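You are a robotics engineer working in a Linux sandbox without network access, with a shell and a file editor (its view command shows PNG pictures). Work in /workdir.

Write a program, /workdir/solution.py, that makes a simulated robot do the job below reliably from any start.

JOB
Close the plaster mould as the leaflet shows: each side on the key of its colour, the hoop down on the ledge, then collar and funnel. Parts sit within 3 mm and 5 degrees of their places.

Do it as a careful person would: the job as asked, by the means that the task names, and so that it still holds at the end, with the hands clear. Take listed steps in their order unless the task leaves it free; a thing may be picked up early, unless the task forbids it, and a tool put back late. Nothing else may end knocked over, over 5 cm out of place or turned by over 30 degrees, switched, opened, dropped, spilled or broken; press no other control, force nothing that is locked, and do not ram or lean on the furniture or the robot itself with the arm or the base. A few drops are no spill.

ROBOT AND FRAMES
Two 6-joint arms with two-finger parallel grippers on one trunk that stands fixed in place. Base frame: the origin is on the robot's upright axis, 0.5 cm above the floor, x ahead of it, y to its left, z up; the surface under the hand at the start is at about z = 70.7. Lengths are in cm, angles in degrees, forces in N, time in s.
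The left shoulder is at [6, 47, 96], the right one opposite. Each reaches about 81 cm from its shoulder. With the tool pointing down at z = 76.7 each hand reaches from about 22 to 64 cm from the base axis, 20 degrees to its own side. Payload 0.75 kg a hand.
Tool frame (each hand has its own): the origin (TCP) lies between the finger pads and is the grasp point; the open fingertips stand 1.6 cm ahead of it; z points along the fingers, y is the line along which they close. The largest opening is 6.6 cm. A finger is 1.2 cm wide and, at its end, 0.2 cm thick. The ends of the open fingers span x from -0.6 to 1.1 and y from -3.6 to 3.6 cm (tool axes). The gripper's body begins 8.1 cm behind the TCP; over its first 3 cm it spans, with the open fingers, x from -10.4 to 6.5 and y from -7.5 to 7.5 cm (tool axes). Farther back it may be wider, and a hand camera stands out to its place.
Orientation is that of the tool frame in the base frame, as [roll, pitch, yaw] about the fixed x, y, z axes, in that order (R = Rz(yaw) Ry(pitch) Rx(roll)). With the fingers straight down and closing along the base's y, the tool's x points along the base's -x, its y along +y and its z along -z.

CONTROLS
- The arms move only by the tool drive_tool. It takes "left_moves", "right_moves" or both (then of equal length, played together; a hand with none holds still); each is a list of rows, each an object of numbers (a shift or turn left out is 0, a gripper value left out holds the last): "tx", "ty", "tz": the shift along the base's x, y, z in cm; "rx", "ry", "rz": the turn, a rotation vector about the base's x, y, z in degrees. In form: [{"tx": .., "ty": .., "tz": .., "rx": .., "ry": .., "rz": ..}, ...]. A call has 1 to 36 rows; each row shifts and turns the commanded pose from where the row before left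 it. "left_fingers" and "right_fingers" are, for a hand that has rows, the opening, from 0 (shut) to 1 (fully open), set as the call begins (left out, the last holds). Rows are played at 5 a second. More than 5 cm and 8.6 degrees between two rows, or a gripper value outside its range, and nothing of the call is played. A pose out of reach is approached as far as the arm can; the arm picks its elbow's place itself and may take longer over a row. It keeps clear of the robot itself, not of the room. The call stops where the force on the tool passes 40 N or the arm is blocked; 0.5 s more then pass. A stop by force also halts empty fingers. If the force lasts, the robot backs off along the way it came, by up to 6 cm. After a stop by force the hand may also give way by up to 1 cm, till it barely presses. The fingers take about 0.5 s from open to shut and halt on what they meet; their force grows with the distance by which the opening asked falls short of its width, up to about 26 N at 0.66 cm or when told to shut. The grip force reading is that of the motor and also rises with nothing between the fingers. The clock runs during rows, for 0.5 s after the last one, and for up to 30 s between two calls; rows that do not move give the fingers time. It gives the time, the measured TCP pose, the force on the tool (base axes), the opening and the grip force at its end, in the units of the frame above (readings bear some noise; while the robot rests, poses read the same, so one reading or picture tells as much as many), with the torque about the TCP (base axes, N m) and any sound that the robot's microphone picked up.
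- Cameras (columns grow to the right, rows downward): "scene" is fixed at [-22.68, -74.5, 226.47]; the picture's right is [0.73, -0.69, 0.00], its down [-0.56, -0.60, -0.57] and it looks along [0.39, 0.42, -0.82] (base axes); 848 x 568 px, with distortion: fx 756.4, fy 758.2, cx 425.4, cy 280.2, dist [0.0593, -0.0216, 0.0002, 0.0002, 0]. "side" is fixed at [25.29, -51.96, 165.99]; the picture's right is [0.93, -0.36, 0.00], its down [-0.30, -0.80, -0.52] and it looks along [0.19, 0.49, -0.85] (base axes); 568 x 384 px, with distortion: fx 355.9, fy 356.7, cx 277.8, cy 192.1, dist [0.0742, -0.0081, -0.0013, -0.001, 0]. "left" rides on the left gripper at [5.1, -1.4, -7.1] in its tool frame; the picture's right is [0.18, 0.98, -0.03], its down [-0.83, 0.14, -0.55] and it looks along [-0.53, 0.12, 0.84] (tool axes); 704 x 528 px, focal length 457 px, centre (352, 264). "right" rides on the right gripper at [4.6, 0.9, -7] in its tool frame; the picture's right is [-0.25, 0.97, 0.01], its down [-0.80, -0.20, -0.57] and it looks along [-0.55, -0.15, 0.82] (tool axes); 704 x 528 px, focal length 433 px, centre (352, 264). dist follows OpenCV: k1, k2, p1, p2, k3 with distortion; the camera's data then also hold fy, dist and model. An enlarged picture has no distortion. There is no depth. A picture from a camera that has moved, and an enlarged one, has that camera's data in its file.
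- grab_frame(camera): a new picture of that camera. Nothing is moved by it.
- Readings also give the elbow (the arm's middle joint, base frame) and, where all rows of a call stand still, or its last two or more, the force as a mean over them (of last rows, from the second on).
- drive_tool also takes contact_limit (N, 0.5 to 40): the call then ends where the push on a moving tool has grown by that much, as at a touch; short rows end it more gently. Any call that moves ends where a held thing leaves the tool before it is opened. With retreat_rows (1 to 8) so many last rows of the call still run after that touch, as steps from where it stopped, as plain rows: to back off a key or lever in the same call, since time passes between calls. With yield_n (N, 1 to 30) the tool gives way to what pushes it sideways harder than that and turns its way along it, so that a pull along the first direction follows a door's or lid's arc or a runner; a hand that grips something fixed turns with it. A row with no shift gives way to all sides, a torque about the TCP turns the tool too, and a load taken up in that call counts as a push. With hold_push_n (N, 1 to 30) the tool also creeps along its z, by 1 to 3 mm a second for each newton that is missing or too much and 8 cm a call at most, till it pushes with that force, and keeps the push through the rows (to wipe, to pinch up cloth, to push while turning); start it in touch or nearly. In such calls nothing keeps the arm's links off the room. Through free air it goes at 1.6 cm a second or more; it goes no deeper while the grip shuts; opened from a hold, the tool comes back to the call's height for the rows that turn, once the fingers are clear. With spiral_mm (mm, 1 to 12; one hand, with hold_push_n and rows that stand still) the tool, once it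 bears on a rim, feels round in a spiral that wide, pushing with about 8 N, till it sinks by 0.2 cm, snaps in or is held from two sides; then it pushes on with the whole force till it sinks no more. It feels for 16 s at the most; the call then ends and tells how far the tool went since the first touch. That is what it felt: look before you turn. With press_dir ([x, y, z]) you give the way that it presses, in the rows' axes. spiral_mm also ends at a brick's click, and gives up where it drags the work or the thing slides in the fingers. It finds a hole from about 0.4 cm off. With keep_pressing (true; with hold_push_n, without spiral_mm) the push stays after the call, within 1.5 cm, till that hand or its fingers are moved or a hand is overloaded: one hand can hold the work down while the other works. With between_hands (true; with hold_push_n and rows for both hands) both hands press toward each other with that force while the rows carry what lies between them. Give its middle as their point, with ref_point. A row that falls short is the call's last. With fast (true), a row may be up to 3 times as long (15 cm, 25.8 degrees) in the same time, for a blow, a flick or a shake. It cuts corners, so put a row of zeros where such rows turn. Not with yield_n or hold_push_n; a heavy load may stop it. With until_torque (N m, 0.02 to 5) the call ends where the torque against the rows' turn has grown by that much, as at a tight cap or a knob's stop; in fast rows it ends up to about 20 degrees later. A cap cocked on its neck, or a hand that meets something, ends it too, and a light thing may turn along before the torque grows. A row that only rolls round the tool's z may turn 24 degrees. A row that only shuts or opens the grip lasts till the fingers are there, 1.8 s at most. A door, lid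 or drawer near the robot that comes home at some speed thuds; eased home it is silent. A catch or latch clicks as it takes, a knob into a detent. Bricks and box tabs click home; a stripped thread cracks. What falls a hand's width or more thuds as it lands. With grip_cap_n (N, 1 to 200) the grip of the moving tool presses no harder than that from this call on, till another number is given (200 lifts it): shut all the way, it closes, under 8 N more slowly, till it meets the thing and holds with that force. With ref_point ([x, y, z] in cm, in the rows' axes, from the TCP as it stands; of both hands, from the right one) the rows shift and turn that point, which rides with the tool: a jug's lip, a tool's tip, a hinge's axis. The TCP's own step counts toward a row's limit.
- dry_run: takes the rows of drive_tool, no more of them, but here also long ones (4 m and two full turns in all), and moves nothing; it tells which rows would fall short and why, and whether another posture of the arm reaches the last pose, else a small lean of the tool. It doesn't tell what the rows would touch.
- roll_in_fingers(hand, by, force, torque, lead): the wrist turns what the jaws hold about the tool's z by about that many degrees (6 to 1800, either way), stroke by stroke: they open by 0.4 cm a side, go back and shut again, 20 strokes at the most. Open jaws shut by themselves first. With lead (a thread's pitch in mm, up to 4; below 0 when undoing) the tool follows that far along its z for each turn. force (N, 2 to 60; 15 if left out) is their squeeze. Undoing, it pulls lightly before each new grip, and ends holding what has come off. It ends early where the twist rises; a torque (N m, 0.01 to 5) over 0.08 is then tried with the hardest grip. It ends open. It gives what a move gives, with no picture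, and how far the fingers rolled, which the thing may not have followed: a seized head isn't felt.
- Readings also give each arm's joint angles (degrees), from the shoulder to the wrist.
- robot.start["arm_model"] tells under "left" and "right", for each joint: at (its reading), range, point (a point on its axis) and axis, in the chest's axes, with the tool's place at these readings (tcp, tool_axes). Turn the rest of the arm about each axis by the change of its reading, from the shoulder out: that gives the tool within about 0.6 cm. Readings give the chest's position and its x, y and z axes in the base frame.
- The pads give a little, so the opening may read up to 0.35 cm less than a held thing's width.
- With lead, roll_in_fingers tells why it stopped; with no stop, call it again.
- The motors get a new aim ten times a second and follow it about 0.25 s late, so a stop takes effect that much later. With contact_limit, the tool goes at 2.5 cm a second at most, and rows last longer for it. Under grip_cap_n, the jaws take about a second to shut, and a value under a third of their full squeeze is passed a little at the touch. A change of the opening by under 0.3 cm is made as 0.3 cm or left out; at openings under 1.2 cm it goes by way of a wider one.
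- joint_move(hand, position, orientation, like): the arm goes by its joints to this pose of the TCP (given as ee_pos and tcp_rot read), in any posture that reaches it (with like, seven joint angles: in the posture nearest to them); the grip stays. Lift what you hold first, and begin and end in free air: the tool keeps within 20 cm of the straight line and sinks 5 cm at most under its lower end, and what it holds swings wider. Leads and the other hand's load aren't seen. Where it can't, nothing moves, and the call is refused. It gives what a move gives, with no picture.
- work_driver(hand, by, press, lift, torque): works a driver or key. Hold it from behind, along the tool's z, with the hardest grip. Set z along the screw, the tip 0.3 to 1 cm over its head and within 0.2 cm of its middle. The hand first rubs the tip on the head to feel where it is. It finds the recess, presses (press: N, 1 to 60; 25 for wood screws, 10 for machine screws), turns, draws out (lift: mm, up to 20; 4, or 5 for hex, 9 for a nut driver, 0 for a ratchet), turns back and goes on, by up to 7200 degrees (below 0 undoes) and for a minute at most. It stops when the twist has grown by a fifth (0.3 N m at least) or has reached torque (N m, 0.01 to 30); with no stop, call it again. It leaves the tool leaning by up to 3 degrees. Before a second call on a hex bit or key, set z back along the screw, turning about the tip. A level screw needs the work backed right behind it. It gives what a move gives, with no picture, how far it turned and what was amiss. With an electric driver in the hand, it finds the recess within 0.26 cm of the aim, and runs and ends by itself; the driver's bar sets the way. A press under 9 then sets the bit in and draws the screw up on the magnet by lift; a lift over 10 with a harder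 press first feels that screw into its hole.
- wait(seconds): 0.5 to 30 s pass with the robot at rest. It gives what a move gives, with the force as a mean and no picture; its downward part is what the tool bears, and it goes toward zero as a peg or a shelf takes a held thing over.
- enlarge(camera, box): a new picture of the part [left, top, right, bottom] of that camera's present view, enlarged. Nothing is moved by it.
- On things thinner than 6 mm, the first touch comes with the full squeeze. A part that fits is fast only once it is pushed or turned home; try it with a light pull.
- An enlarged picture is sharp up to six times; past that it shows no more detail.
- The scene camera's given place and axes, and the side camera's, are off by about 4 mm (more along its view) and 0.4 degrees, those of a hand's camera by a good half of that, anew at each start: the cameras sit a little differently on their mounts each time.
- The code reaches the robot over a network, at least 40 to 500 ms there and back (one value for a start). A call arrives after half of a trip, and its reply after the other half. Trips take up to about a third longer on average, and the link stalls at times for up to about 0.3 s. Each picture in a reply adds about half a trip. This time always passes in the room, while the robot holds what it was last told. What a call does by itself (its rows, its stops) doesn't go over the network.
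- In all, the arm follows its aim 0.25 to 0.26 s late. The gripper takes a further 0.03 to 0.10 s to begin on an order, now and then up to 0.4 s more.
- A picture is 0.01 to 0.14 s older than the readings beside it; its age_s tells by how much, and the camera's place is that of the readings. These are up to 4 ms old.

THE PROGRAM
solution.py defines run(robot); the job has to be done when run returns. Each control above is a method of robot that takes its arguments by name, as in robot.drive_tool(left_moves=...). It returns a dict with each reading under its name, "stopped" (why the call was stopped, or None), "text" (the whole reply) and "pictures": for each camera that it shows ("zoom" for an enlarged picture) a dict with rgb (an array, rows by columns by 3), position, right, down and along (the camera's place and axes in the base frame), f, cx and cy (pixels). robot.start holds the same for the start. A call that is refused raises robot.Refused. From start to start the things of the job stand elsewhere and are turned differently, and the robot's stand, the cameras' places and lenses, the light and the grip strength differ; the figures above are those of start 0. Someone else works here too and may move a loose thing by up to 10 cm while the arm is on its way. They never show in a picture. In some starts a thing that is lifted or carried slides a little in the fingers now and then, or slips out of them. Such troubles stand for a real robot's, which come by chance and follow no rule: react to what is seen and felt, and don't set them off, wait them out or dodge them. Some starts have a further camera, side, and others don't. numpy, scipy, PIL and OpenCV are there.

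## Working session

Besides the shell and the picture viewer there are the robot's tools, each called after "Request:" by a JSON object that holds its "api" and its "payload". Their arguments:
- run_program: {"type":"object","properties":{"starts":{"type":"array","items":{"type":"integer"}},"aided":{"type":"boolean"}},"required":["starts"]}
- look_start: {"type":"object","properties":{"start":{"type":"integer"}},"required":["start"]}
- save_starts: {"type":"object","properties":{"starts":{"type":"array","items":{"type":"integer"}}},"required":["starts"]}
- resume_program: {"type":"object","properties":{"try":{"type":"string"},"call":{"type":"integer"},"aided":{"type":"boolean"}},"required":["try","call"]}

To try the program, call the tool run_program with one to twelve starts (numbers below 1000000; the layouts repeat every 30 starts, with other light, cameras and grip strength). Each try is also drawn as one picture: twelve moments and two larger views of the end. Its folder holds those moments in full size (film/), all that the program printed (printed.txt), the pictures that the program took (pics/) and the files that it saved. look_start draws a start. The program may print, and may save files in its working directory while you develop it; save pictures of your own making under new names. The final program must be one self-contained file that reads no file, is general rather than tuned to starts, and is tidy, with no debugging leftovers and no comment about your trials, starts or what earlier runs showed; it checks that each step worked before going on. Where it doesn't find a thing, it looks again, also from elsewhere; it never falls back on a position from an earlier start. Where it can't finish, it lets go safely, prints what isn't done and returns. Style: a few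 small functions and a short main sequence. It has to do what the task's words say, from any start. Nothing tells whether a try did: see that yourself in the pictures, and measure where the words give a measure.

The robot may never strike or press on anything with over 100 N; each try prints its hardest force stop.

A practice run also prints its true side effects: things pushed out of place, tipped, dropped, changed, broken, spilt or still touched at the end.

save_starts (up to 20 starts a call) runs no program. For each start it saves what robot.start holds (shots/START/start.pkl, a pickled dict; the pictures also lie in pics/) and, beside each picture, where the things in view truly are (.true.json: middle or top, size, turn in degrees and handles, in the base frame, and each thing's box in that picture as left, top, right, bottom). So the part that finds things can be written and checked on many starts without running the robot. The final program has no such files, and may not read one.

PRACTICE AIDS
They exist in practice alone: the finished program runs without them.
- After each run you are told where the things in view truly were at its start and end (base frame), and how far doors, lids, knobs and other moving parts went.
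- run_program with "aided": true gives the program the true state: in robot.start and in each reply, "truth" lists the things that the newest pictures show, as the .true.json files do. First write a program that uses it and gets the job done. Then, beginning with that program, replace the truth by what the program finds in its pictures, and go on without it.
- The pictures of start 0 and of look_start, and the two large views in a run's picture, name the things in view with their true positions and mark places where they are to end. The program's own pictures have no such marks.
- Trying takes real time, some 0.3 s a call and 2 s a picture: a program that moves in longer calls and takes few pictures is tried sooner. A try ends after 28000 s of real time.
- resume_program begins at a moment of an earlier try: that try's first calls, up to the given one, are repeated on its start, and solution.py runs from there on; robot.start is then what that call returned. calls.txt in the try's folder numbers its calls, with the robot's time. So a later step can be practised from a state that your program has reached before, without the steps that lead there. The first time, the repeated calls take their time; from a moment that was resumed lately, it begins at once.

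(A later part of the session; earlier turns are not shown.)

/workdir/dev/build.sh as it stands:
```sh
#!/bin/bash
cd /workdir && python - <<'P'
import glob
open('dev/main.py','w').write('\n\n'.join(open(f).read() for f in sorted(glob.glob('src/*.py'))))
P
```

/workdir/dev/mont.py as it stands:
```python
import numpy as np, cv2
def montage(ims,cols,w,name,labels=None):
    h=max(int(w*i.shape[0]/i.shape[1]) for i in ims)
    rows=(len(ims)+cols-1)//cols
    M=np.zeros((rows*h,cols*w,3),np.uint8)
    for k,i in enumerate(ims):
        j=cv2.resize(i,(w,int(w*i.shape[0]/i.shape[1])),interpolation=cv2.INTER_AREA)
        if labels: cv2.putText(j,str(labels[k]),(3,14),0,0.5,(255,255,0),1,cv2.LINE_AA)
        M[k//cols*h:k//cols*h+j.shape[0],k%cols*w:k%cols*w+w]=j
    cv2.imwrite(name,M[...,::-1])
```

```bash
cd /workdir; rm -f dev/inject.txt; dev/build.sh; wc -l dev/main.py; cat solution.py | head -50; cat dev/wrap.py; ls runs | tail -12
```

```text
1671 dev/main.py
import sys,os
os.environ['OMP_NUM_THREADS']=os.environ['OPENBLAS_NUM_THREADS']='1'
sys.path.insert(0,'/workdir/dev')
from wrap import run
import sys,time,pickle,traceback,os
from dbg import *
from mont import montage
class Spy:
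    def __init__(s,robot):
        s.r=robot; s.start=robot.start; s.Refused=robot.Refused; s.truth={}; s.t=0; s.n=0; s.pics=0; s.eat(robot.start); s.last=robot.start
    def eat(s,r):
        s.truth.update({t['name']:t for t in r.get('truth') or [] if 'size' in t}); s.t=r.get('time',s.t)
        if 'left_ee_pos' in r: s.last=r
    def __getattr__(s,k):
        def f(**a):
            s.n+=1; r=getattr(s.r,k)(**a); s.eat(r); s.pics+=k=='enlarge'
            if r.get('stopped'): log('STOPPED',k,r['stopped'])
            for l in r['text'].split('\n'):
                if any(w in l.lower() for w in('sound','heard','thud','short','slip')): log('TEXT',l[:200])
            return r
        return f
spy=None; F=None; T0=0; last_views=[]; count=0
def log(*a):
    print(f'[{spy.n} {spy.t:.0f}s]',*a,file=F,flush=True)
def hook(owner,name,before=None,after=None,always=False):
    f=getattr(owner,name); f=getattr(f,'orig',f)
    def g(*a,**k):
        if before: before(*a,**k)
        try: r=f(*a,**k)
        except Setback as e:
            if always: after(None,*a,**k)
            if not getattr(e,'told',0): e.told=1; log('SETBACK',name,e)
            raise
        if after: after(r,*a,**k)
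        return r
    g.orig=f; setattr(owner,name,g)
def fmt(o): return '(%.2f %.2f %.2f|%.1f %.1f %.1f)'%tuple(o/spread(1,1))
def snap(w,views,tag):
    if not views: return
    os.makedirs('dbg',exist_ok=True)
    montage([overlay(w,v) for v in views],len(views) if len(views)<5 else 4,600,f'dbg/{spy.n:03d}_{tag}.jpg',[f'{spy.n} {tag} {v.camera}' for v in views])
def pack(views): return [(v.camera,cv2.imencode('.jpg',v.picture['rgb'],[1,97])[1],{a:b for a,b in v.picture.items() if a!='rgb'},v.postures,v.white) for v in views]
def keep(r,w,views): last_views[:]=r; state['all']=views
state={}
def pre_look(rig,name,*a,**k):
    w=rig.world; state['T']=w.pose_of(name); state['w']=pickle.dumps(w)
def post_look(r,rig,name,*a,**k):
    w=rig.world; snap(w,last_views,name)
    pickle.dump((state['w'],name,a,k,pack(state['all']),spy.truth),open(f'dbg/{spy.n:03d}.pkl','wb'))
    if name not in w.anchors or 'foot' not in w.anchors: return
    o=offset_from(w,name,nearest_seat(w,name))
    log(' look',name,''.join(v.camera[:2] for v in last_views),'%.2f/%.1f'%rate(w,last_views,name),'chg',fmt(offset_from(w,name,state['T'])),*(('seat',fmt(o)) if norm(o[:2])<4 else ()),errors(w,spy.truth,[name]) if spy.truth else '')
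def desc(g):
    G=g.pose; t=at(G,np.array([.36,0,1.6])); return 'L%.0f C%.0f b%.0f z%.1f w%.2f cam%s'%(np.degrees(np.arccos(np.clip(-G[2,2],-1,1))),np.degrees(np.arcsin(min(1,abs(G[2,1])))),np.degrees(np.arctan2(t[1],t[0])),t[2],g.width,'+' if G[2,0]>0 else '-')
def run(robot):
    global spy,F
    spy=Spy(robot); F=open('log.txt','w'); t0=time.time(); c0=time.process_time()
    hook(M,'usable',after=keep); hook(M,'close_mould'); hook(M,'withdraw'); hook(M,'look',pre_look,post_look,True)
    hook(View,'__init__',after=lambda r,s,c,p,po,wh:s.__dict__.update(picture=p,white=wh))
    hook(Rig,'__init__',after=lambda r,s,*a:state.update(rig=s))
    hook(M,'survey',after=lambda r,rig,*a:(log('survey',errors(rig.world,spy.truth) if spy.truth else sorted(rig.world.anchors)),snap(rig.world,last_views,'survey')),always=True)
    hook(Planner,'plan',before=lambda s,st:pickle.dump((s.world,s.name),open(f'dbg/{spy.n:03d}_plan.pkl','wb')),after=lambda p,s,st:log('PLAN',s.name,p.hand,p.kind,'%.1f'%p.cost,desc(p.grip)))
    hook(Rig,'fingers',after=lambda r,s,h,g:g==0 and log(' grip',s.world.postures[h].gap,spy.last[h+'_gripper_force']))
    hook(Rig,'travel',before=lambda s,h,T:pickle.dump((s.world,h,T),open('dbg/travel.pkl','wb')))
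    os.makedirs('dbg',exist_ok=True); hook(M,'recheck',before=lambda w,v:pickle.dump((w,pack(v),spy.truth),open(f'dbg/{spy.n:03d}_survey.pkl','wb')),after=lambda r,w,v:log('recheck missing',[n for n in NAMES if n not in w.anchors]))
    V=open('moves.txt','w')
    hook(Rig,'follow',after=lambda r,s,h,path,*a,**k:print(spy.n,h[0],(path[-1]/DEG).round(0),'miss',(path[-1]-s.world.postures[h].q)/DEG,(links(h,path[-1])[2]-links(h,s.world.postures[h].q)[2])[:3,3],a,k,spy.last[h+'_ft_force'],file=V,flush=True))
    moves=[]; f0=Rig.follow
    def follow(s,h,path,*a,**k):
        b=(h,s.aim[h],s.world.postures[h].q); f0(s,h,path,*a,**k); moves.append((*b,s.aim[h],s.world.postures[h].q,path,s.world.held_by(h),a,k))
    follow.orig=f0.orig; Rig.follow=follow
    if os.path.exists('/workdir/dev/inject.txt'):
        rng=np.random.default_rng(int(robot.start['left_ee_pos'][0]*100)); todo=set(rng.choice(SIDES,1))|set(rng.choice(ORDER[4:],2,replace=False)); tr=Rig.travel
        def travel(s,h,T):
            n=s.world.held_by(h)
            if n not in todo: return tr(s,h,T)
            todo.remove(n); path=route(s.world,h,reach_for(s.world,h,T[None])[0]); s.follow(h,path[:int(len(path)*rng.uniform(.25,.8))],2.5)
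            log('SETBACK INJECT',n,local(s.world.board,s.world.middle(n))); s.fingers(h,6.6); s.fingers(h,0); raise Setback('injected drop '+n)
        travel.orig=tr.orig; Rig.travel=travel
    try: M.run(spy)
    except Exception: s=traceback.format_exc(); log(s); print(s[-400:])
    w=state['rig'].world; pickle.dump(moves,open('moves.pkl','wb'))
    if 'foot' in w.anchors: log('END',*[n+fmt(offset_from(w,n,nearest_seat(w,n))) for n in ORDER if n in w.anchors])
    F.close(); t=open('log.txt').read()
    print(f'calls {spy.n} pics {spy.pics} real {time.time()-t0:.0f} cpu {time.process_time()-c0:.0f} setbacks',t.count('SETBACK'))
020_start56
020_start59
020_start65
020_start67
021_start41
021_start44
021_start47
021_start58
021_start63
021_start64
021_start66
021_start68
```

```bash
cd /workdir; cat src/f_job.py
```

```text
# ---------------------------------------------------------------- handling the parts

def mould(name):
    """The foot and the parts that go on it before this one."""
    return ("foot",) + ORDER[:ORDER.index(name)]


def tool_for(world, name, T):
    """The tool pose that brings a held part to the pose T."""
    return T @ inv(world.pose_of(name)) @ world.tool(world.holders[name])


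def take(rig, name, plan):
    """Take the part by the planned grip, from the table or from the other hand."""
    world, hand, grip, giver = rig.world, plan.hand, plan.grip, rig.world.holders[name]
    place = world.middle(name)
    if not giver:
        go_home(rig, OTHER[hand])
    rig.travel(hand, shift(z=0 if giver else 1.5) @ world.pose_of(name) @ grip.pose @ shift(z=-5))
    rig.fingers(hand, grip.opening + 0.4)
    for distance, within in ((3, 0.25), (0, 0.16)):
        look(rig, name, hand, spread(0.4, 4))
        if norm(world.middle(name) - place) > 1.5:
            raise Setback(f"the {name} part has moved")
        rig.settle(hand, world.pose_of(name) @ grip.pose @ shift(z=-distance), within)
    rig.fingers(hand, 0)
    if not grip.width - 1.0 < world.postures[hand].gap < grip.width + 0.8:
        raise Setback(f"the fingers didn't close on the {name} part")
    world.put(name, world.pose_of(name), spread(0.3, 4), hand)
    if giver:
        let_go(rig, giver)
        go_home(rig, giver)
    else:
        rig.glide(hand, shift(z=3) @ world.tool(hand))
    look(rig, name, hand, spread(0.4, 6))


def let_go(rig, hand):
    """Open the fingers a little and draw them back."""
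    rig.fingers(hand, rig.world.postures[hand].gap + 1.6)
    T = rig.world.tool(hand)
    rig.glide(hand, T @ shift(z=-4.5))


def release(rig, name):
    """Leave a held part where it rests."""
    hand = rig.world.holders[name]
    rig.world.put(name, rig.world.pose_of(name), spread(0.2, 3))
    let_go(rig, hand)


def steer(rig, name, offset):
    """Bring a held part by sight to an offset from its seat."""
    world, hand = rig.world, rig.world.holders[name]
    for within in (0.16, 0.2, 0.26, 0.45):
        rig.settle(hand, tool_for(world, name, nearest_seat(world, name) @ offset), 0.1)
        look(rig, name, hand, spread(0.2, 3), mould(name))
        miss = offset_from(world, name, nearest_seat(world, name) @ offset)
        if max(norm(miss[:2]), 0.3 * abs(miss[2]), 6 * norm(miss[3:])) < within:
            return
    raise Setback(f"the {name} part doesn't come into line with its seat")


def lower(rig, name):
    """Lower a held part into its seat and centre it there; says whether it went down."""
    world, hand = rig.world, rig.world.holders[name]
    for within in (0.13, 0.15, 0.18, 0.2):
        rig.glide(hand, tool_for(world, name, nearest_seat(world, name) @ shift(z=-0.12)), 0.5, touching=True)
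        look(rig, name, hand, spread(0.2, 3), mould(name))
        miss = offset_from(world, name, nearest_seat(world, name))
        if miss[2] > 0.42 or seated(world, name, within, 2):
            break
    return miss[2] < 0.25


def bring_to_seat(rig, name, target):
    """Carry the held part over its seat, lower it by sight, and let go once it is down."""
    world, hand = rig.world, rig.world.holders[name]
    rig.travel(hand, tool_for(world, name, target @ lead_in(world, name)))
    look(rig, name, hand, spread(0.3, 4), mould(name))
    rig.settle(hand, tool_for(world, name, nearest_seat(world, name) @ lead_in(world, name)), 0.3)
    for _ in range(5):
        steer(rig, name, shift(0.12 if name in SIDES else 0, 0, MOUTH[name] * world.scale))
        if lower(rig, name):
            break
    else:
        raise Setback(f"the {name} part doesn't go down")
    release(rig, name)
    look(rig, name, hand, spread(0.3, 4), mould(name))


def set_down(rig, name, target):
    """Stand the held part on the table, and let go once it is seen to be down."""
    world, hand = rig.world, rig.world.holders[name]
    rig.travel(hand, tool_for(world, name, shift(z=2.5) @ target))
    look(rig, name, hand, spread(0.3, 4))
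    rig.settle(hand, tool_for(world, name, shift(z=1) @ target), 0.3)
    for within in (0.3, 0.4, 0.8):
        rig.glide(hand, tool_for(world, name, shift(z=-0.2) @ target), 0.5, touching=True)
        look(rig, name, hand, spread(0.2, 3))
        miss = twist_between(target, world.pose_of(name), world.middle(name))
        if max(miss[2], 4 * norm(miss[3:5])) < within:
            return release(rig, name)
    raise Setback(f"the {name} part doesn't come to rest on the table")


def hold_out(rig, name, target):
    """Hold the part where the other hand can take it."""
    hand = rig.world.holders[name]
    rig.travel(hand, tool_for(rig.world, name, target))
    look(rig, name, hand, spread(0.3, 4))


def fit_part(rig, name):
    """Bring one part to its seat, by as many grips as that takes."""
    world = rig.world
    planner = Planner(world, name)
    for _ in range(5):
        intended = planner.plan_taking()
        take(rig, name, intended)
        plan = planner.plan_carrying()
        if intended.kind == "seat" != plan.kind:
            world.mishaps.append(world.postures)
        {"seat": bring_to_seat, "table": set_down, "air": hold_out}[plan.kind](rig, name, plan.target)
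        if plan.kind == "seat":
            return
    raise Setback(f"the {name} part gets no nearer to its seat")


def nearest_rest(world, name):
    """A free place nearby for a held part: upright if the grip allows, else turned as it is."""
    turn, upright = inv(world.board) @ world.pose_of(name), free_spots(world, name)
    options = np.vstack([upright] + [resting(world, name, world.middle(name) + step, turn[None])
                                     for step in box((-14, -7, 0, 7), range(-24, 25, 6), (0,))])
    costs = holding_costs(world, name, world.holders[name], Planner(world, name).present_grip(), options, (0, 0, 3))[:, 0]
    on_board = local(world.board, world.middle(name, options))
    costs[len(upright):] += 6 + 2 * (on_board[len(upright):, 2] - on_board[len(upright):, 2].min())
    costs += 0.1 * norm(world.middle(name, options) - world.middle(name), axis=1) + 50 * (on_board[:, 1] < -20)
    return options[costs.argmin()]


def free_hands(rig):
    """Put down what the hands still hold, and draw them back."""
    world = rig.world
    for hand in sorted(HANDS, key=lambda hand: bool(world.held_by(hand))):
        name = world.held_by(hand)
        if name:
            rig.glide(hand, shift(z=3) @ world.tool(hand))
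            try:
                look(rig, name, hand, spread(0.6, 10))
            except Setback:
                if world.postures[hand].gap < 0.1:
                    world.forget(name)
        if world.held_by(hand):
            set_down(rig, name, nearest_rest(world, name))
        elif world.postures[hand].gap < FULL_GAP - 1:
            let_go(rig, hand)


def next_part(world):
    """The first part that isn't in its seat and can still be got at."""
    return next((name for name in ORDER[len(covered(world)):] if not seated(world, name)), None)


def close_mould(rig):
    """Find the parts, fit those that aren't in place, and look at the result with the hands clear."""
    survey(rig)
    for _ in range(len(ORDER) + 3):
        if next_part(rig.world):
            fit_part(rig, next_part(rig.world))
    for hand in HANDS:
        go_home(rig, hand)
    look(rig, "funnel", None, spread(0.2, 3), mould("funnel"))


def withdraw(rig):
    free_hands(rig)
    for hand in HANDS:
        go_home(rig, hand)


def attempt(rig, step):
    """Do a step; says whether it went through."""
    try:
        step(rig)
    except (Setback, rig.robot.Refused) as trouble:
        print("Setback:", trouble)
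        rig.world.mishaps.append(rig.world.postures)
        return False
    return True


def run(robot):
    rig = Rig(robot)
    for _ in range(14):
        if attempt(rig, close_mould) and not next_part(rig.world):
            break
        if not any(attempt(rig, withdraw) for _ in range(3)):
            break
    undone = [name for name in ORDER if not seated(rig.world, name, 0.33, 5)]
    print("Not seen in place: " + ", ".join(undone) if undone else "The mould is closed.")
```

Request:
{"api": "run_program", "payload": {"starts": [202,207,210,219,201,204,212,216]}}

```text
start 202: the program ran to its end; ended at 451 s after 341 calls; force stops 0; side effects: none; picture: runs/022_start202/film.png
truly, at the start (base frame, cm): red-striped mould side middle [37.9, 6.6, 76.1], turned 139.0 degrees; blue-striped mould side middle [50.9, 12.2, 76.1], turned -76.0 degrees; green-striped mould side middle [35.8, -14.5, 76.1], turned 7.0 degrees; black-striped mould side middle [45.9, -15.9, 76.1], turned 1.0 degrees; mould hoop middle [41.3, 30.1, 73.0], turned -42.0 degrees; mould collar middle [50.8, -33.2, 73.4], turned -9.0 degrees; slip funnel middle [37.9, -41.0, 74.9], turned -1.0 degrees; mould foot middle [46.1, -2.8, 73.8], turned -86.0 degrees; grey project board middle [46.1, -2.8, 71.6], turned -86.0 degrees; leaflet middle [71.8, -6.5, 84.4], turned -80.0 degrees
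truly, at the end (base frame, cm): red-striped mould side middle [49.2, -5.5, 78.6], turned -41.0 degrees; blue-striped mould side middle [48.8, 0.2, 78.6], turned 49.0 degrees; green-striped mould side middle [43.1, -0.1, 78.6], turned 139.0 degrees; black-striped mould side middle [43.5, -5.8, 78.6], turned -131.0 degrees; mould hoop middle [46.2, -2.9, 78.7], turned -175.0 degrees; mould collar middle [46.1, -2.8, 83.2], turned 5.0 degrees; slip funnel middle [46.1, -2.7, 85.9], turned 16.0 degrees; mould foot middle [46.1, -2.8, 73.8], turned -86.0 degrees; grey project board middle [46.1, -2.8, 71.6], turned -86.0 degrees
Setback: the hoop part has moved
The mould is closed.
calls 341 pics 194 real 832 cpu 154 setbacks 1

start 207: the program ran to its end; ended at 416 s after 304 calls; force stops 0; side effects: none; picture: runs/022_start207/film.png
truly, at the start (base frame, cm): red-striped mould side middle [39.0, -28.1, 76.3], turned 155.0 degrees; blue-striped mould side middle [50.2, 10.8, 76.3], turned 15.0 degrees; green-striped mould side middle [38.2, 5.9, 75.9], turned -58.0 degrees; black-striped mould side middle [58.9, -16.8, 76.3], turned -11.0 degrees; mould hoop middle [47.8, 28.2, 73.2], turned 38.0 degrees; mould collar middle [56.3, -28.8, 73.7], turned 9.0 degrees; slip funnel middle [49.0, -41.7, 74.1], turned 82.0 degrees; mould foot middle [52.4, -1.4, 74.0], turned -94.0 degrees; grey project board middle [52.4, -1.4, 71.9], turned -94.0 degrees
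truly, at the end (base frame, cm): red-striped mould side middle [55.0, -4.4, 78.8], turned -48.0 degrees; blue-striped mould side middle [55.4, 1.1, 78.8], turned 41.0 degrees; green-striped mould side middle [49.7, 1.6, 78.8], turned 130.0 degrees; black-striped mould side middle [49.3, -4.0, 78.8], turned -139.0 degrees; mould hoop middle [52.2, -1.4, 78.9], turned -5.0 degrees; mould collar middle [52.3, -1.4, 83.3], turned 7.0 degrees; slip funnel middle [52.4, -1.3, 85.9], turned 159.0 degrees; mould foot middle [52.4, -1.4, 74.0], turned -94.0 degrees; grey project board middle [52.4, -1.4, 71.9], turned -94.0 degrees
truly, parts that move: middle desk unit second drawer slides from 0 (shut) to 313 (open) mm: 0 at the start, 0 to 0 on the way, 0 at the end; middle desk unit third drawer slides from 0 (shut) to 313 (open) mm: 0 at the start, 0 to 0 on the way, 0 at the end; middle desk unit fourth drawer slides from 0 (shut) to 313 (open) mm: 0 at the start, 0 to 0 on the way, 0 at the end; left desk unit second drawer slides from 0 (shut) to 313 (open) mm: 0 at the start, 0 to 0 on the way, 0 at the end; left desk unit third drawer slides from 0 (shut) to 313 (open) mm: 45.3 at the start, 45.3 to 45.3 on the way, 45.3 at the end
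The mould is closed.
calls 304 pics 176 real 728 cpu 131 setbacks 0

start 210: the program ran to its end; ended at 725 s after 440 calls; force stops 0; side effects: none; picture: runs/022_start210/film.png
truly, at the start (base frame, cm): red-striped mould side middle [56.6, -14.1, 75.8], turned 78.0 degrees; blue-striped mould side middle [58.5, 18.4, 75.8], turned -84.0 degrees; green-striped mould side middle [42.0, 15.0, 75.8], turned -174.0 degrees; black-striped mould side middle [40.7, -21.6, 75.8], turned -125.0 degrees; mould hoop middle [49.4, 34.4, 72.6], turned 62.0 degrees; mould collar middle [59.1, -34.7, 73.0], turned 176.0 degrees; slip funnel middle [44.7, -36.4, 74.5], turned 60.0 degrees; mould foot middle [53.5, 1.7, 73.4], turned -91.0 degrees; grey project board middle [53.5, 1.7, 71.2], turned -91.0 degrees
truly, at the end (base frame, cm): red-striped mould side middle [56.4, -1.3, 78.2], turned -47.0 degrees; blue-striped mould side middle [56.5, 4.4, 78.2], turned 43.0 degrees; green-striped mould side middle [50.8, 4.7, 78.2], turned 133.0 degrees; black-striped mould side middle [50.7, -1.0, 78.2], turned -136.0 degrees; mould hoop middle [53.6, 1.8, 78.4], turned 179.0 degrees; mould collar middle [53.6, 1.7, 82.8], turned 155.0 degrees; slip funnel middle [53.6, 1.6, 85.5], turned -54.0 degrees; mould foot middle [53.6, 1.7, 73.4], turned -92.0 degrees; grey project board middle [53.5, 1.7, 71.2], turned -91.0 degrees
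truly, parts that move: middle desk unit top drawer slides from 0 (shut) to 313 (open) mm: 48.6 at the start, 48.6 to 48.6 on the way, 48.6 at the end; middle desk unit third drawer slides from 0 (shut) to 313 (open) mm: 0 at the start, 0 to 0 on the way, 0 at the end; middle desk unit fourth drawer slides from 0 (shut) to 313 (open) mm: 0 at the start, 0 to 0 on the way, 0 at the end; left desk unit top drawer slides from 0 (shut) to 313 (open) mm: 0 at the start, 0 to 0 on the way, 0 at the end
Setback: the left arm didn't get there: stopped in row 10 (left hand): the held thing left the tool; the commanded pose is now the measured one
Setback: the right arm didn't get there: stopped in row 5 (right hand): the held thing left the tool; the commanded pose is now the measured one
The mould is closed.
calls 440 pics 236 real 1150 cpu 204 setbacks 4

start 219: the program ran to its end; ended at 444 s after 271 calls; force stops 0; side effects: none; picture: runs/022_start219/film.png
truly, at the start (base frame, cm): red-striped mould side middle [42.4, -23.5, 75.9], turned 98.0 degrees; blue-striped mould side middle [38.9, 9.2, 75.9], turned -157.0 degrees; green-striped mould side middle [52.7, 19.0, 75.9], turned -86.0 degrees; black-striped mould side middle [42.5, -11.2, 75.9], turned 174.0 degrees; mould hoop middle [40.7, 33.6, 72.5], turned 28.0 degrees; mould collar middle [61.8, -28.7, 73.0], turned 130.0 degrees; slip funnel middle [43.7, -32.5, 74.5], turned 71.0 degrees; mould foot middle [51.5, 2.4, 73.3], turned -84.0 degrees; grey project board middle [51.5, 2.4, 71.1], turned -84.0 degrees; middle desk unit top drawer middle [46.3, 2.4, 59.6], slid to 0.0 (shut 0.0, open 31.3)
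truly, at the end (base frame, cm): red-striped mould side middle [55.0, -0.3, 78.5], turned -39.0 degrees; blue-striped mould side middle [54.2, 5.7, 78.5], turned 51.0 degrees; green-striped mould side middle [48.2, 5.2, 78.5], turned 141.0 degrees; black-striped mould side middle [48.9, -0.8, 78.5], turned -129.0 degrees; mould hoop middle [51.6, 2.5, 78.6], turned 6.0 degrees; mould collar middle [51.5, 2.5, 83.4], turned 132.0 degrees; slip funnel middle [51.5, 2.5, 86.3], turned -172.0 degrees; mould foot middle [51.5, 2.4, 73.3], turned -84.0 degrees; grey project board middle [51.5, 2.4, 71.1], turned -84.0 degrees
truly, parts that move: middle desk unit top drawer slides from 0 (shut) to 313 (open) mm: 0 at the start, 0 to 0 on the way, 0 at the end; middle desk unit second drawer slides from 0 (shut) to 313 (open) mm: 0 at the start, 0 to 0 on the way, 0 at the end; middle desk unit third drawer slides from 0 (shut) to 313 (open) mm: 0 at the start, 0 to 0 on the way, 0 at the end; left desk unit top drawer slides from 0 (shut) to 313 (open) mm: 0 at the start, 0 to 0 on the way, 0 at the end; left desk unit second drawer slides from 0 (shut) to 313 (open) mm: 0 at the start, 0 to 0 on the way, 0 at the end; left desk unit third drawer slides from 0 (shut) to 313 (open) mm: 0 at the start, 0 to 0 on the way, 0 at the end
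The mould is closed.
calls 271 pics 157 real 757 cpu 113 setbacks 0

start 201: the program ran to its end; ended at 490 s after 306 calls; force stops 0; side effects: none; picture: runs/022_start201/film.png
truly, at the start (base frame, cm): red-striped mould side middle [43.5, -18.9, 75.7], turned -120.0 degrees; blue-striped mould side middle [48.8, -12.7, 75.7], turned -89.0 degrees; green-striped mould side middle [62.9, 17.3, 75.7], turned 72.0 degrees; black-striped mould side middle [49.7, 16.6, 75.7], turned -110.0 degrees; mould hoop middle [55.4, 39.7, 72.1], turned 5.0 degrees; mould collar middle [61.7, -24.1, 72.8], turned 141.0 degrees; slip funnel middle [45.0, -39.0, 74.0], turned -109.0 degrees; mould foot middle [58.0, 1.7, 73.1], turned -96.0 degrees; grey project board middle [58.0, 1.7, 70.8], turned -96.0 degrees; middle desk unit top drawer middle [52.9, 2.7, 59.4], slid to 0.0 (shut 0.0, open 31.3)
truly, at the end (base frame, cm): red-striped mould side middle [60.8, -1.8, 78.4], turned -51.0 degrees; blue-striped mould side middle [61.5, 4.5, 78.4], turned 39.0 degrees; green-striped mould side middle [55.3, 5.1, 78.4], turned 129.0 degrees; black-striped mould side middle [54.6, -1.1, 78.4], turned -141.0 degrees; mould hoop middle [58.1, 1.6, 78.6], turned -7.0 degrees; mould collar middle [58.1, 1.7, 83.4], turned -172.0 degrees; slip funnel middle [58.0, 1.7, 86.4], turned 70.0 degrees; mould foot middle [58.0, 1.7, 73.1], turned -96.0 degrees; grey project board middle [58.0, 1.7, 70.8], turned -96.0 degrees
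truly, parts that move: middle desk unit top drawer slides from 0 (shut) to 313 (open) mm: 0 at the start, 0 to 0 on the way, 0 at the end; middle desk unit second drawer slides from 0 (shut) to 313 (open) mm: 0 at the start, 0 to 0 on the way, 0 at the end; middle desk unit third drawer slides from 0 (shut) to 313 (open) mm: 0 at the start, 0 to 0 on the way, 0 at the end; left desk unit top drawer slides from 0 (shut) to 313 (open) mm: 0 at the start, 0 to 0 on the way, 0 at the end; left desk unit second drawer slides from 0 (shut) to 313 (open) mm: 58.5 at the start, 58.5 to 58.5 on the way, 58.5 at the end; left desk unit third drawer slides from 0 (shut) to 313 (open) mm: 0 at the start, 0 to 0 on the way, 0 at the end; left desk unit fourth drawer slides from 0 (shut) to 313 (open) mm: 0 at the start, 0 to 0 on the way, 0 at the end
Setback: the right arm didn't get there: stopped in row 16 (right hand): the held thing left the tool; the commanded pose is now the measured one
The mould is closed.
calls 306 pics 170 real 785 cpu 145 setbacks 2

start 204: the program ran to its end; ended at 389 s after 317 calls; force stops 0; side effects: none; picture: runs/022_start204/film.png
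truly, at the start (base frame, cm): red-striped mould side middle [43.4, -19.5, 77.1], turned -160.0 degrees; blue-striped mould side middle [39.3, 3.1, 77.1], turned 160.0 degrees; green-striped mould side middle [49.7, 16.9, 77.1], turned -159.0 degrees; black-striped mould side middle [52.4, -12.3, 77.1], turned -84.0 degrees; mould hoop middle [55.8, 33.6, 73.9], turned 8.0 degrees; mould collar middle [54.5, -25.8, 74.3], turned -29.0 degrees; slip funnel middle [40.0, -35.6, 75.8], turned -144.0 degrees; mould foot middle [49.5, 0.1, 74.7], turned -91.0 degrees; grey project board middle [49.5, 0.1, 72.5], turned -91.0 degrees; middle desk unit top drawer middle [39.6, 0.7, 61.1], slid to 4.74 (shut 0.0, open 31.3); leaflet middle [75.0, -3.9, 85.3], turned -83.0 degrees
truly, at the end (base frame, cm): red-striped mould side middle [52.4, -2.8, 79.6], turned -46.0 degrees; blue-striped mould side middle [52.5, 3.0, 79.6], turned 44.0 degrees; green-striped mould side middle [46.6, 3.1, 79.6], turned 135.0 degrees; black-striped mould side middle [46.6, -2.7, 79.6], turned -136.0 degrees; mould hoop middle [49.5, 0.2, 79.7], turned -1.0 degrees; mould collar middle [49.5, 0.1, 84.2], turned -14.0 degrees; slip funnel middle [49.5, 0.1, 86.9], turned 132.0 degrees; mould foot middle [49.5, 0.1, 74.7], turned -91.0 degrees; grey project board middle [49.5, 0.1, 72.5], turned -91.0 degrees
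truly, parts that move: middle desk unit top drawer slides from 0 (shut) to 313 (open) mm: 47.4 at the start, 47.4 to 47.4 on the way, 47.4 at the end
The mould is closed.
calls 317 pics 179 real 713 cpu 116 setbacks 0

start 212: the program ran to its end; ended at 532 s after 400 calls; force stops 0; side effects: none; picture: runs/022_start212/film.png
truly, at the start (base frame, cm): red-striped mould side middle [48.2, -14.3, 76.2], turned -168.0 degrees; blue-striped mould side middle [47.4, 8.5, 75.9], turned -90.0 degrees; green-striped mould side middle [48.2, 17.5, 75.9], turned 73.0 degrees; black-striped mould side middle [56.6, -16.6, 76.2], turned 177.0 degrees; mould hoop middle [62.0, 36.7, 73.1], turned -79.0 degrees; mould collar middle [63.7, -28.6, 73.5], turned -39.0 degrees; slip funnel middle [46.0, -29.2, 74.9], turned -10.0 degrees; mould foot middle [60.8, 3.7, 73.8], turned -97.0 degrees; grey project board middle [60.8, 3.7, 71.7], turned -97.0 degrees
truly, at the end (base frame, cm): red-striped mould side middle [63.3, 0.6, 78.6], turned -51.0 degrees; blue-striped mould side middle [63.9, 6.1, 78.6], turned 38.0 degrees; green-striped mould side middle [58.3, 6.8, 78.6], turned 128.0 degrees; black-striped mould side middle [57.6, 1.2, 78.6], turned -141.0 degrees; mould hoop middle [60.9, 3.7, 78.8], turned -5.0 degrees; mould collar middle [60.8, 3.8, 83.2], turned 36.0 degrees; slip funnel middle [60.7, 3.7, 85.9], turned -82.0 degrees; mould foot middle [60.8, 3.7, 73.8], turned -97.0 degrees; grey project board middle [60.8, 3.7, 71.7], turned -97.0 degrees
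truly, parts that move: middle desk unit top drawer slides from 0 (shut) to 313 (open) mm: 0 at the start, 0 to 0 on the way, 0 at the end; middle desk unit second drawer slides from 0 (shut) to 313 (open) mm: 0 at the start, 0 to 0 on the way, 0 at the end; middle desk unit third drawer slides from 0 (shut) to 313 (open) mm: 51.2 at the start, 51.2 to 51.2 on the way, 51.2 at the end; left desk unit top drawer slides from 0 (shut) to 313 (open) mm: 0 at the start, 0 to 0 on the way, 0 at the end
Setback: the left arm didn't get there: stopped in row 7 (left hand): the held thing left the tool; the commanded pose is now the measured one
The mould is closed.
calls 400 pics 213 real 913 cpu 165 setbacks 2

start 216: the program ran to its end; ended at 851 s after 589 calls; force stops 0; side effects: none; picture: runs/022_start216/film.png
truly, at the start (base frame, cm): red-striped mould side middle [43.5, -11.3, 76.0], turned 146.0 degrees; blue-striped mould side middle [58.6, -13.8, 76.0], turned -31.0 degrees; green-striped mould side middle [41.5, 4.0, 75.8], turned -72.0 degrees; black-striped mould side middle [60.0, 13.7, 76.0], turned -139.0 degrees; mould hoop middle [58.5, 28.7, 72.8], turned -51.0 degrees; mould collar middle [58.8, -25.7, 73.2], turned -102.0 degrees; slip funnel middle [45.0, -31.1, 74.7], turned -52.0 degrees; mould foot middle [55.8, 1.3, 73.6], turned -94.0 degrees; grey project board middle [55.8, 1.3, 71.4], turned -94.0 degrees
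truly, at the end (base frame, cm): red-striped mould side middle [58.7, -2.0, 78.6], turned -49.0 degrees; blue-striped mould side middle [59.2, 4.0, 78.6], turned 40.0 degrees; green-striped mould side middle [53.2, 4.5, 78.6], turned 131.0 degrees; black-striped mould side middle [52.7, -1.4, 78.6], turned -138.0 degrees; mould hoop middle [55.9, 1.3, 78.7], turned 175.0 degrees; mould collar middle [55.9, 1.3, 83.4], turned -37.0 degrees; slip funnel middle [55.8, 1.3, 86.1], turned 88.0 degrees; mould foot middle [55.9, 1.3, 73.6], turned -94.0 degrees; grey project board middle [55.8, 1.3, 71.4], turned -94.0 degrees
truly, parts that move: middle desk unit top drawer slides from 0 (shut) to 313 (open) mm: 0 at the start, 0 to 0 on the way, 0 at the end; middle desk unit second drawer slides from 0 (shut) to 313 (open) mm: 0 at the start, 0 to 0 on the way, 0 at the end; middle desk unit third drawer slides from 0 (shut) to 313 (open) mm: 0 at the start, 0 to 0 on the way, 0 at the end; middle desk unit fourth drawer slides from 0 (shut) to 313 (open) mm: 0 at the start, 0 to 0 on the way, 0 at the end
Setback: the right arm didn't get there: stopped in row 7 (right hand): the held thing left the tool; the commanded pose is now the measured one
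Setback: something holds the left hand back
Setback: the right arm didn't get there: stopped in row 4 (right hand): the held thing left the tool; the commanded pose is now the measured one
The mould is closed.
calls 589 pics 301 real 1370 cpu 232 setbacks 5
```

```bash
cd /workdir; for s in 210 201 212 216; do echo == $s; grep -n -B7 -A6 "STOPPED" runs/022_start$s/log.txt | cut -c1-190; done
```

```text
== 210
40-[149 253s]  look blue risile 0.75/1.4 chg (-0.09 0.00 0.05|-0.0 0.4 -0.5) seat (-0.07 -0.07 0.00|0.1 0.1 -0.2) 
41-[149 253s] PLAN green left seat 2.0 L12 C6 b-19 z5.8 w2.26 cam-
42-[154 261s]  look green scrile 0.87/2.3 chg (0.00 -0.00 0.01|-0.1 0.0 0.1) 
43-[159 267s]  look green sirile 0.86/2.6 chg (-0.01 -0.01 -0.01|0.0 -0.0 0.0) 
44-[162 274s]  grip 2.08 33.1
45-[166 276s]  look green risile 0.78/2.0 chg (-0.29 0.13 0.08|1.0 3.8 1.7) 
46-[166 276s] PLAN green left seat 2.1 L10 C2 b-20 z5.8 w2.22 cam-
47:[167 282s] STOPPED drive_tool stopped in row 10 (left hand): the held thing left the tool; the commanded pose is now the measured one
48-[167 282s] SETBACK follow the left arm didn't get there: stopped in row 10 (left hand): the held thing left the tool; the commanded pose is now the measured one
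49-[171 284s]  look green scrile 0.18/2.2 chg (0.67 -0.21 -0.39|-6.1 3.4 1.1) seat (2.79 -0.42 7.80|-6.2 5.3 3.8) 
50-[171 284s] SETBACK look the green part isn't where it was expected
51-[195 317s] recheck missing ['green']
52-[195 317s] survey ['black', 'blue', 'collar', 'foot', 'funnel', 'green', 'hoop', 'red']
53-[195 317s] PLAN green left air 13.8 L90 C90 b-8 z1.7 w3.33 cam+
--
91-[327 543s]  look hoop sirile 0.78/1.5 chg (0.01 -0.01 0.01|0.1 0.5 -0.0) seat (-0.05 0.05 0.05|-0.3 0.1 -0.0) 
92-[327 543s] PLAN collar right seat 1.6 L40 C0 b144 z1.6 w3.00 cam-
93-[334 559s]  look collar siscri 0.80/2.8 chg (0.04 0.05 -0.03|0.4 0.1 0.2) 
94-[338 563s]  look collar siscri 0.81/2.5 chg (-0.00 0.01 -0.01|-0.0 0.0 0.0) 
95-[340 569s]  grip 2.85 33.0
96-[344 571s]  look collar siscri 0.78/1.7 chg (-0.07 0.07 -0.07|-0.1 0.0 -0.2) 
97-[344 571s] PLAN collar right seat 0.0 L40 C0 b146 z1.8 w3.05 cam-
98:[345 575s] STOPPED drive_tool stopped in row 5 (right hand): the held thing left the tool; the commanded pose is now the measured one
99-[345 575s] SETBACK follow the right arm didn't get there: stopped in row 5 (right hand): the held thing left the tool; the commanded pose is now the measured one
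100-[349 578s]  look collar siscri 0.19/2.1 chg (3.68 -2.01 3.96|-21.4 0.8 4.0) 
101-[349 578s] SETBACK look the collar part isn't in the fingers
102-[373 611s] recheck missing ['collar']
103-[373 611s] survey ['black', 'blue', 'collar', 'foot', 'funnel', 'green', 'hoop', 'red']
104-[373 611s] PLAN collar right seat 1.3 L30 C0 b50 z1.1 w3.09 cam-
== 201
12-[50 98s]  look red lescri 0.82/1.9 chg (0.00 0.02 -0.02|0.0 0.2 0.1) seat (0.08 0.01 -0.00|0.1 0.2 0.0) 
13-[50 98s] PLAN blue right table 6.3 L10 C0 b-5 z6.4 w2.28 cam-
14-[55 124s]  look blue riscsi 0.90/2.9 chg (0.00 0.01 -0.02|0.0 0.0 0.0) 
15-[59 128s]  look blue rilesc 0.85/2.2 chg (-0.00 -0.01 0.01|-0.0 -0.0 0.0) 
16-[61 134s]  grip 2.17 30.0
17-[65 136s]  look blue riscsi 0.82/1.9 chg (0.28 0.08 0.03|-0.1 0.2 -2.3) 
18-[65 136s] PLAN blue right table 6.0 L10 C0 b-6 z6.0 w2.35 cam-
19:[66 143s] STOPPED drive_tool stopped in row 16 (right hand): the held thing left the tool; the commanded pose is now the measured one
20-[66 143s] SETBACK follow the right arm didn't get there: stopped in row 16 (right hand): the held thing left the tool; the commanded pose is now the measured one
21-[70 145s]  look blue scrile 0.78/1.7 chg (-1.25 -0.84 -7.40|0.7 1.0 -19.1) 
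22-[70 145s] SETBACK look the blue part isn't in the fingers
23-[94 177s] recheck missing ['blue']
24-[94 177s] survey ['black', 'blue', 'collar', 'foot', 'funnel', 'green', 'hoop', 'red']
25-[94 177s] PLAN blue left seat 2.1 L40 C0 b31 z6.4 w2.32 cam-
== 212
47-[155 227s]  look black rilesi 0.81/1.8 chg (0.05 -0.00 0.09|-0.1 -0.1 0.1) 
48-[160 231s]  look black rilesi 0.82/1.7 chg (0.09 0.00 -0.07|0.3 -0.1 -0.4) 
49-[164 234s]  look black rilesi 0.83/1.8 chg (-0.02 0.05 0.03|0.7 -0.5 0.2) 
50-[166 239s] PLAN black left seat 2.6 L40 C0 b14 z6.6 w2.30 cam-
51-[173 247s]  look black siscle 0.83/2.0 chg (0.02 0.01 0.02|0.1 -0.0 0.0) 
52-[178 251s]  look black siscle 0.83/2.1 chg (-0.00 -0.01 -0.01|0.0 -0.0 -0.0) 
53-[180 256s]  grip 2.05 28.7
54:[181 258s] STOPPED drive_tool stopped in row 7 (left hand): the held thing left the tool; the commanded pose is now the measured one
55-[181 258s] SETBACK follow the left arm didn't get there: stopped in row 7 (left hand): the held thing left the tool; the commanded pose is now the measured one
56-[185 261s]  look black scrile 0.70/0.7 chg (0.75 0.46 -7.61|-1.4 -1.2 -11.3) 
57-[185 261s] SETBACK look the black part isn't in the fingers
58-[209 287s] recheck missing ['black']
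59-[209 287s] survey ['black', 'blue', 'collar', 'foot', 'funnel', 'green', 'hoop', 'red']
60-[209 287s] PLAN black left seat 3.2 L31 C6 b3 z6.6 w2.32 cam+
== 216
10-[37 74s]  look red sileri 0.74/1.7 chg (0.07 -0.04 -0.02|-0.1 -0.2 0.0) 
11-[39 80s] PLAN red right seat 1.2 L30 C0 b-23 z6.0 w2.16 cam+
12-[44 84s]  look red riscsi 0.80/2.9 chg (-0.02 0.03 -0.02|-0.2 -0.4 0.3) 
13-[48 87s]  look red riscsi 0.79/2.8 chg (-0.01 0.00 -0.00|0.0 0.0 -0.0) 
14-[50 92s]  grip 2.12 23.4
15-[54 94s]  look red riscsi 0.81/2.2 chg (0.01 -0.02 -0.02|-0.1 0.3 1.1) 
16-[54 94s] PLAN red right seat 0.2 L30 C0 b-25 z6.0 w2.32 cam+
17:[55 99s] STOPPED drive_tool stopped in row 7 (right hand): the held thing left the tool; the commanded pose is now the measured one
18-[55 99s] SETBACK follow the right arm didn't get there: stopped in row 7 (right hand): the held thing left the tool; the commanded pose is now the measured one
19-[59 101s]  look red riscsi 0.08/1.9 chg (-2.03 7.43 1.45|4.9 -41.4 13.5) 
20-[59 101s] SETBACK look the red part isn't where it was expected
21-[83 131s] recheck missing ['red', 'funnel']
22-[83 131s] survey ['black', 'blue', 'collar', 'foot', 'funnel', 'green', 'hoop', 'red']
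23-[83 131s] PLAN red right table 10.3 L60 C0 b35 z5.8 w2.12 cam+
--
118-[495 717s] PLAN collar right seat 1.7 L40 C0 b-39 z1.7 w3.11 cam-
119-[502 732s]  look collar scsiri 0.70/2.5 chg (0.00 0.02 -0.01|-0.0 0.2 0.1) 
120-[506 735s]  look collar scsiri 0.65/1.9 chg (-0.00 0.00 -0.00|0.0 0.0 0.1) 
121-[508 740s]  grip 2.99 22.7
122-[512 742s]  look collar siscri 0.69/1.4 chg (0.03 0.06 -0.06|-0.0 0.1 0.7) 
123-[512 742s] PLAN collar right seat 0.0 L40 C0 b-40 z1.7 w3.19 cam-
124-[516 748s]  look collar lesiri 0.70/2.3 chg (0.09 -0.01 -0.84|2.5 -4.5 0.6) seat (-0.06 -0.29 1.06|1.7 -4.2 0.0) 
125:[517 752s] STOPPED drive_tool stopped in row 4 (right hand): the held thing left the tool; the commanded pose is now the measured one
126-[517 752s] SETBACK follow the right arm didn't get there: stopped in row 4 (right hand): the held thing left the tool; the commanded pose is now the measured one
127-[521 755s]  look collar lesiri 0.24/2.6 chg (1.90 2.93 2.05|16.7 32.3 1.0) 
128-[521 755s] SETBACK look the collar part isn't in the fingers
129-[545 784s] recheck missing ['collar']
130-[545 784s] survey ['black', 'blue', 'collar', 'foot', 'funnel', 'green', 'hoop', 'red']
131-[545 784s] PLAN funnel right seat 1.2 L40 C0 b-170 z4.5 w0.50 cam-
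```

```bash
cd /workdir; sed -n 20,118p runs/022_start216/log.txt | cut -c1-170 | grep -v " look" ; grep -n -B5 -A5 "holds the left" runs/022_start216/log.txt | cut -c1-170
```

```text
[83 131s] recheck missing ['red', 'funnel']
[83 131s] survey ['black', 'blue', 'collar', 'foot', 'funnel', 'green', 'hoop', 'red']
[83 131s] PLAN red right table 10.3 L60 C0 b35 z5.8 w2.12 cam+
[97 182s]  grip 2.02 23.4
[101 184s] PLAN red right table 5.2 L60 C0 b35 z5.7 w2.22 cam+
[113 204s] PLAN red right seat 1.2 L30 C0 b-23 z6.0 w2.16 cam+
[124 222s]  grip 2.12 23.5
[128 224s] PLAN red right seat 0.3 L30 C1 b-25 z5.9 w2.32 cam+
[150 255s] PLAN blue right table 6.6 L10 C0 b-17 z6.0 w2.17 cam-
[161 286s]  grip 2.14 23.6
[165 288s] PLAN blue right table 5.8 L10 C1 b-15 z6.0 w2.32 cam-
[176 302s] PLAN blue left seat 1.8 L40 C0 b31 z6.0 w2.16 cam-
[189 321s]  grip 2.12 23.2
[192 323s] PLAN blue left seat 0.0 L40 C0 b30 z6.1 w2.29 cam-
[211 347s] PLAN green left seat 5.4 L21 C6 b-30 z6.9 w2.27 cam-
[223 366s]  grip 2.14 23.5
[227 368s] PLAN green left seat 2.3 L21 C5 b-31 z6.7 w2.32 cam-
[325 497s] SETBACK close_mould something holds the left hand back
[362 543s] recheck missing []
[362 543s] survey ['black', 'blue', 'collar', 'foot', 'funnel', 'green', 'hoop', 'red']
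[362 543s] PLAN green left seat 4.0 L31 C6 b-31 z6.9 w2.57 cam+
[374 566s]  grip 2.23 23.0
[378 568s] PLAN green left seat 0.8 L31 C5 b-32 z6.6 w2.43 cam+
[418 616s] PLAN black left seat 1.5 L30 C0 b3 z6.0 w2.33 cam-
[430 634s]  grip 2.19 23.2
[434 636s] PLAN black left seat 0.5 L30 C1 b2 z6.1 w2.39 cam-
[456 664s] PLAN hoop left seat 1.2 L40 C0 b-0 z0.6 w1.32 cam+
[468 682s]  grip 1.27 23.1
[472 684s] PLAN hoop left seat 0.6 L40 C0 b0 z0.6 w1.47 cam+
[495 717s] PLAN collar right seat 1.7 L40 C0 b-39 z1.7 w3.11 cam-
71-[285 442s]  look green riscle 0.81/1.9 chg (0.01 0.02 -0.06|0.1 0.1 -0.0) seat (0.01 -0.05 1.59|-0.2 2.4 -0.3) 
72-[295 456s]  look green riscle 0.80/1.9 chg (-0.05 -0.03 0.09|0.7 -0.1 -0.1) seat (-0.12 -0.14 1.68|0.4 2.2 -0.4) 
73-[305 470s]  look green riscle 0.81/1.8 chg (0.02 0.08 -0.07|-0.1 0.0 0.1) seat (0.06 0.01 1.43|-0.4 2.1 -0.4) 
74-[309 473s]  look green riscle 0.80/1.8 chg (0.06 0.02 0.08|0.9 -0.6 -0.2) seat (-0.33 0.08 0.57|0.5 2.1 -1.3) 
75-[319 486s]  look green riscle 0.80/1.8 chg (0.00 -0.04 -0.05|0.1 0.0 0.1) seat (0.15 -0.28 1.26|0.2 1.2 -0.3) 
76:[325 497s] SETBACK close_mould something holds the left hand back
77-[329 499s]  look green riscle 0.82/2.1 chg (-0.03 0.05 0.12|0.6 -0.0 -0.0) seat (-0.61 0.50 5.05|0.4 4.4 -1.7) 
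78-[333 508s]  look green sirile 0.78/1.9 chg (-0.15 -0.02 -0.09|-0.2 0.2 0.2) 
79-[338 513s]  look green sirile 0.69/1.8 chg (0.03 -0.07 0.11|0.0 -0.1 0.1) 
80-[362 543s] recheck missing []
81-[362 543s] survey ['black', 'blue', 'collar', 'foot', 'funnel', 'green', 'hoop', 'red']
```

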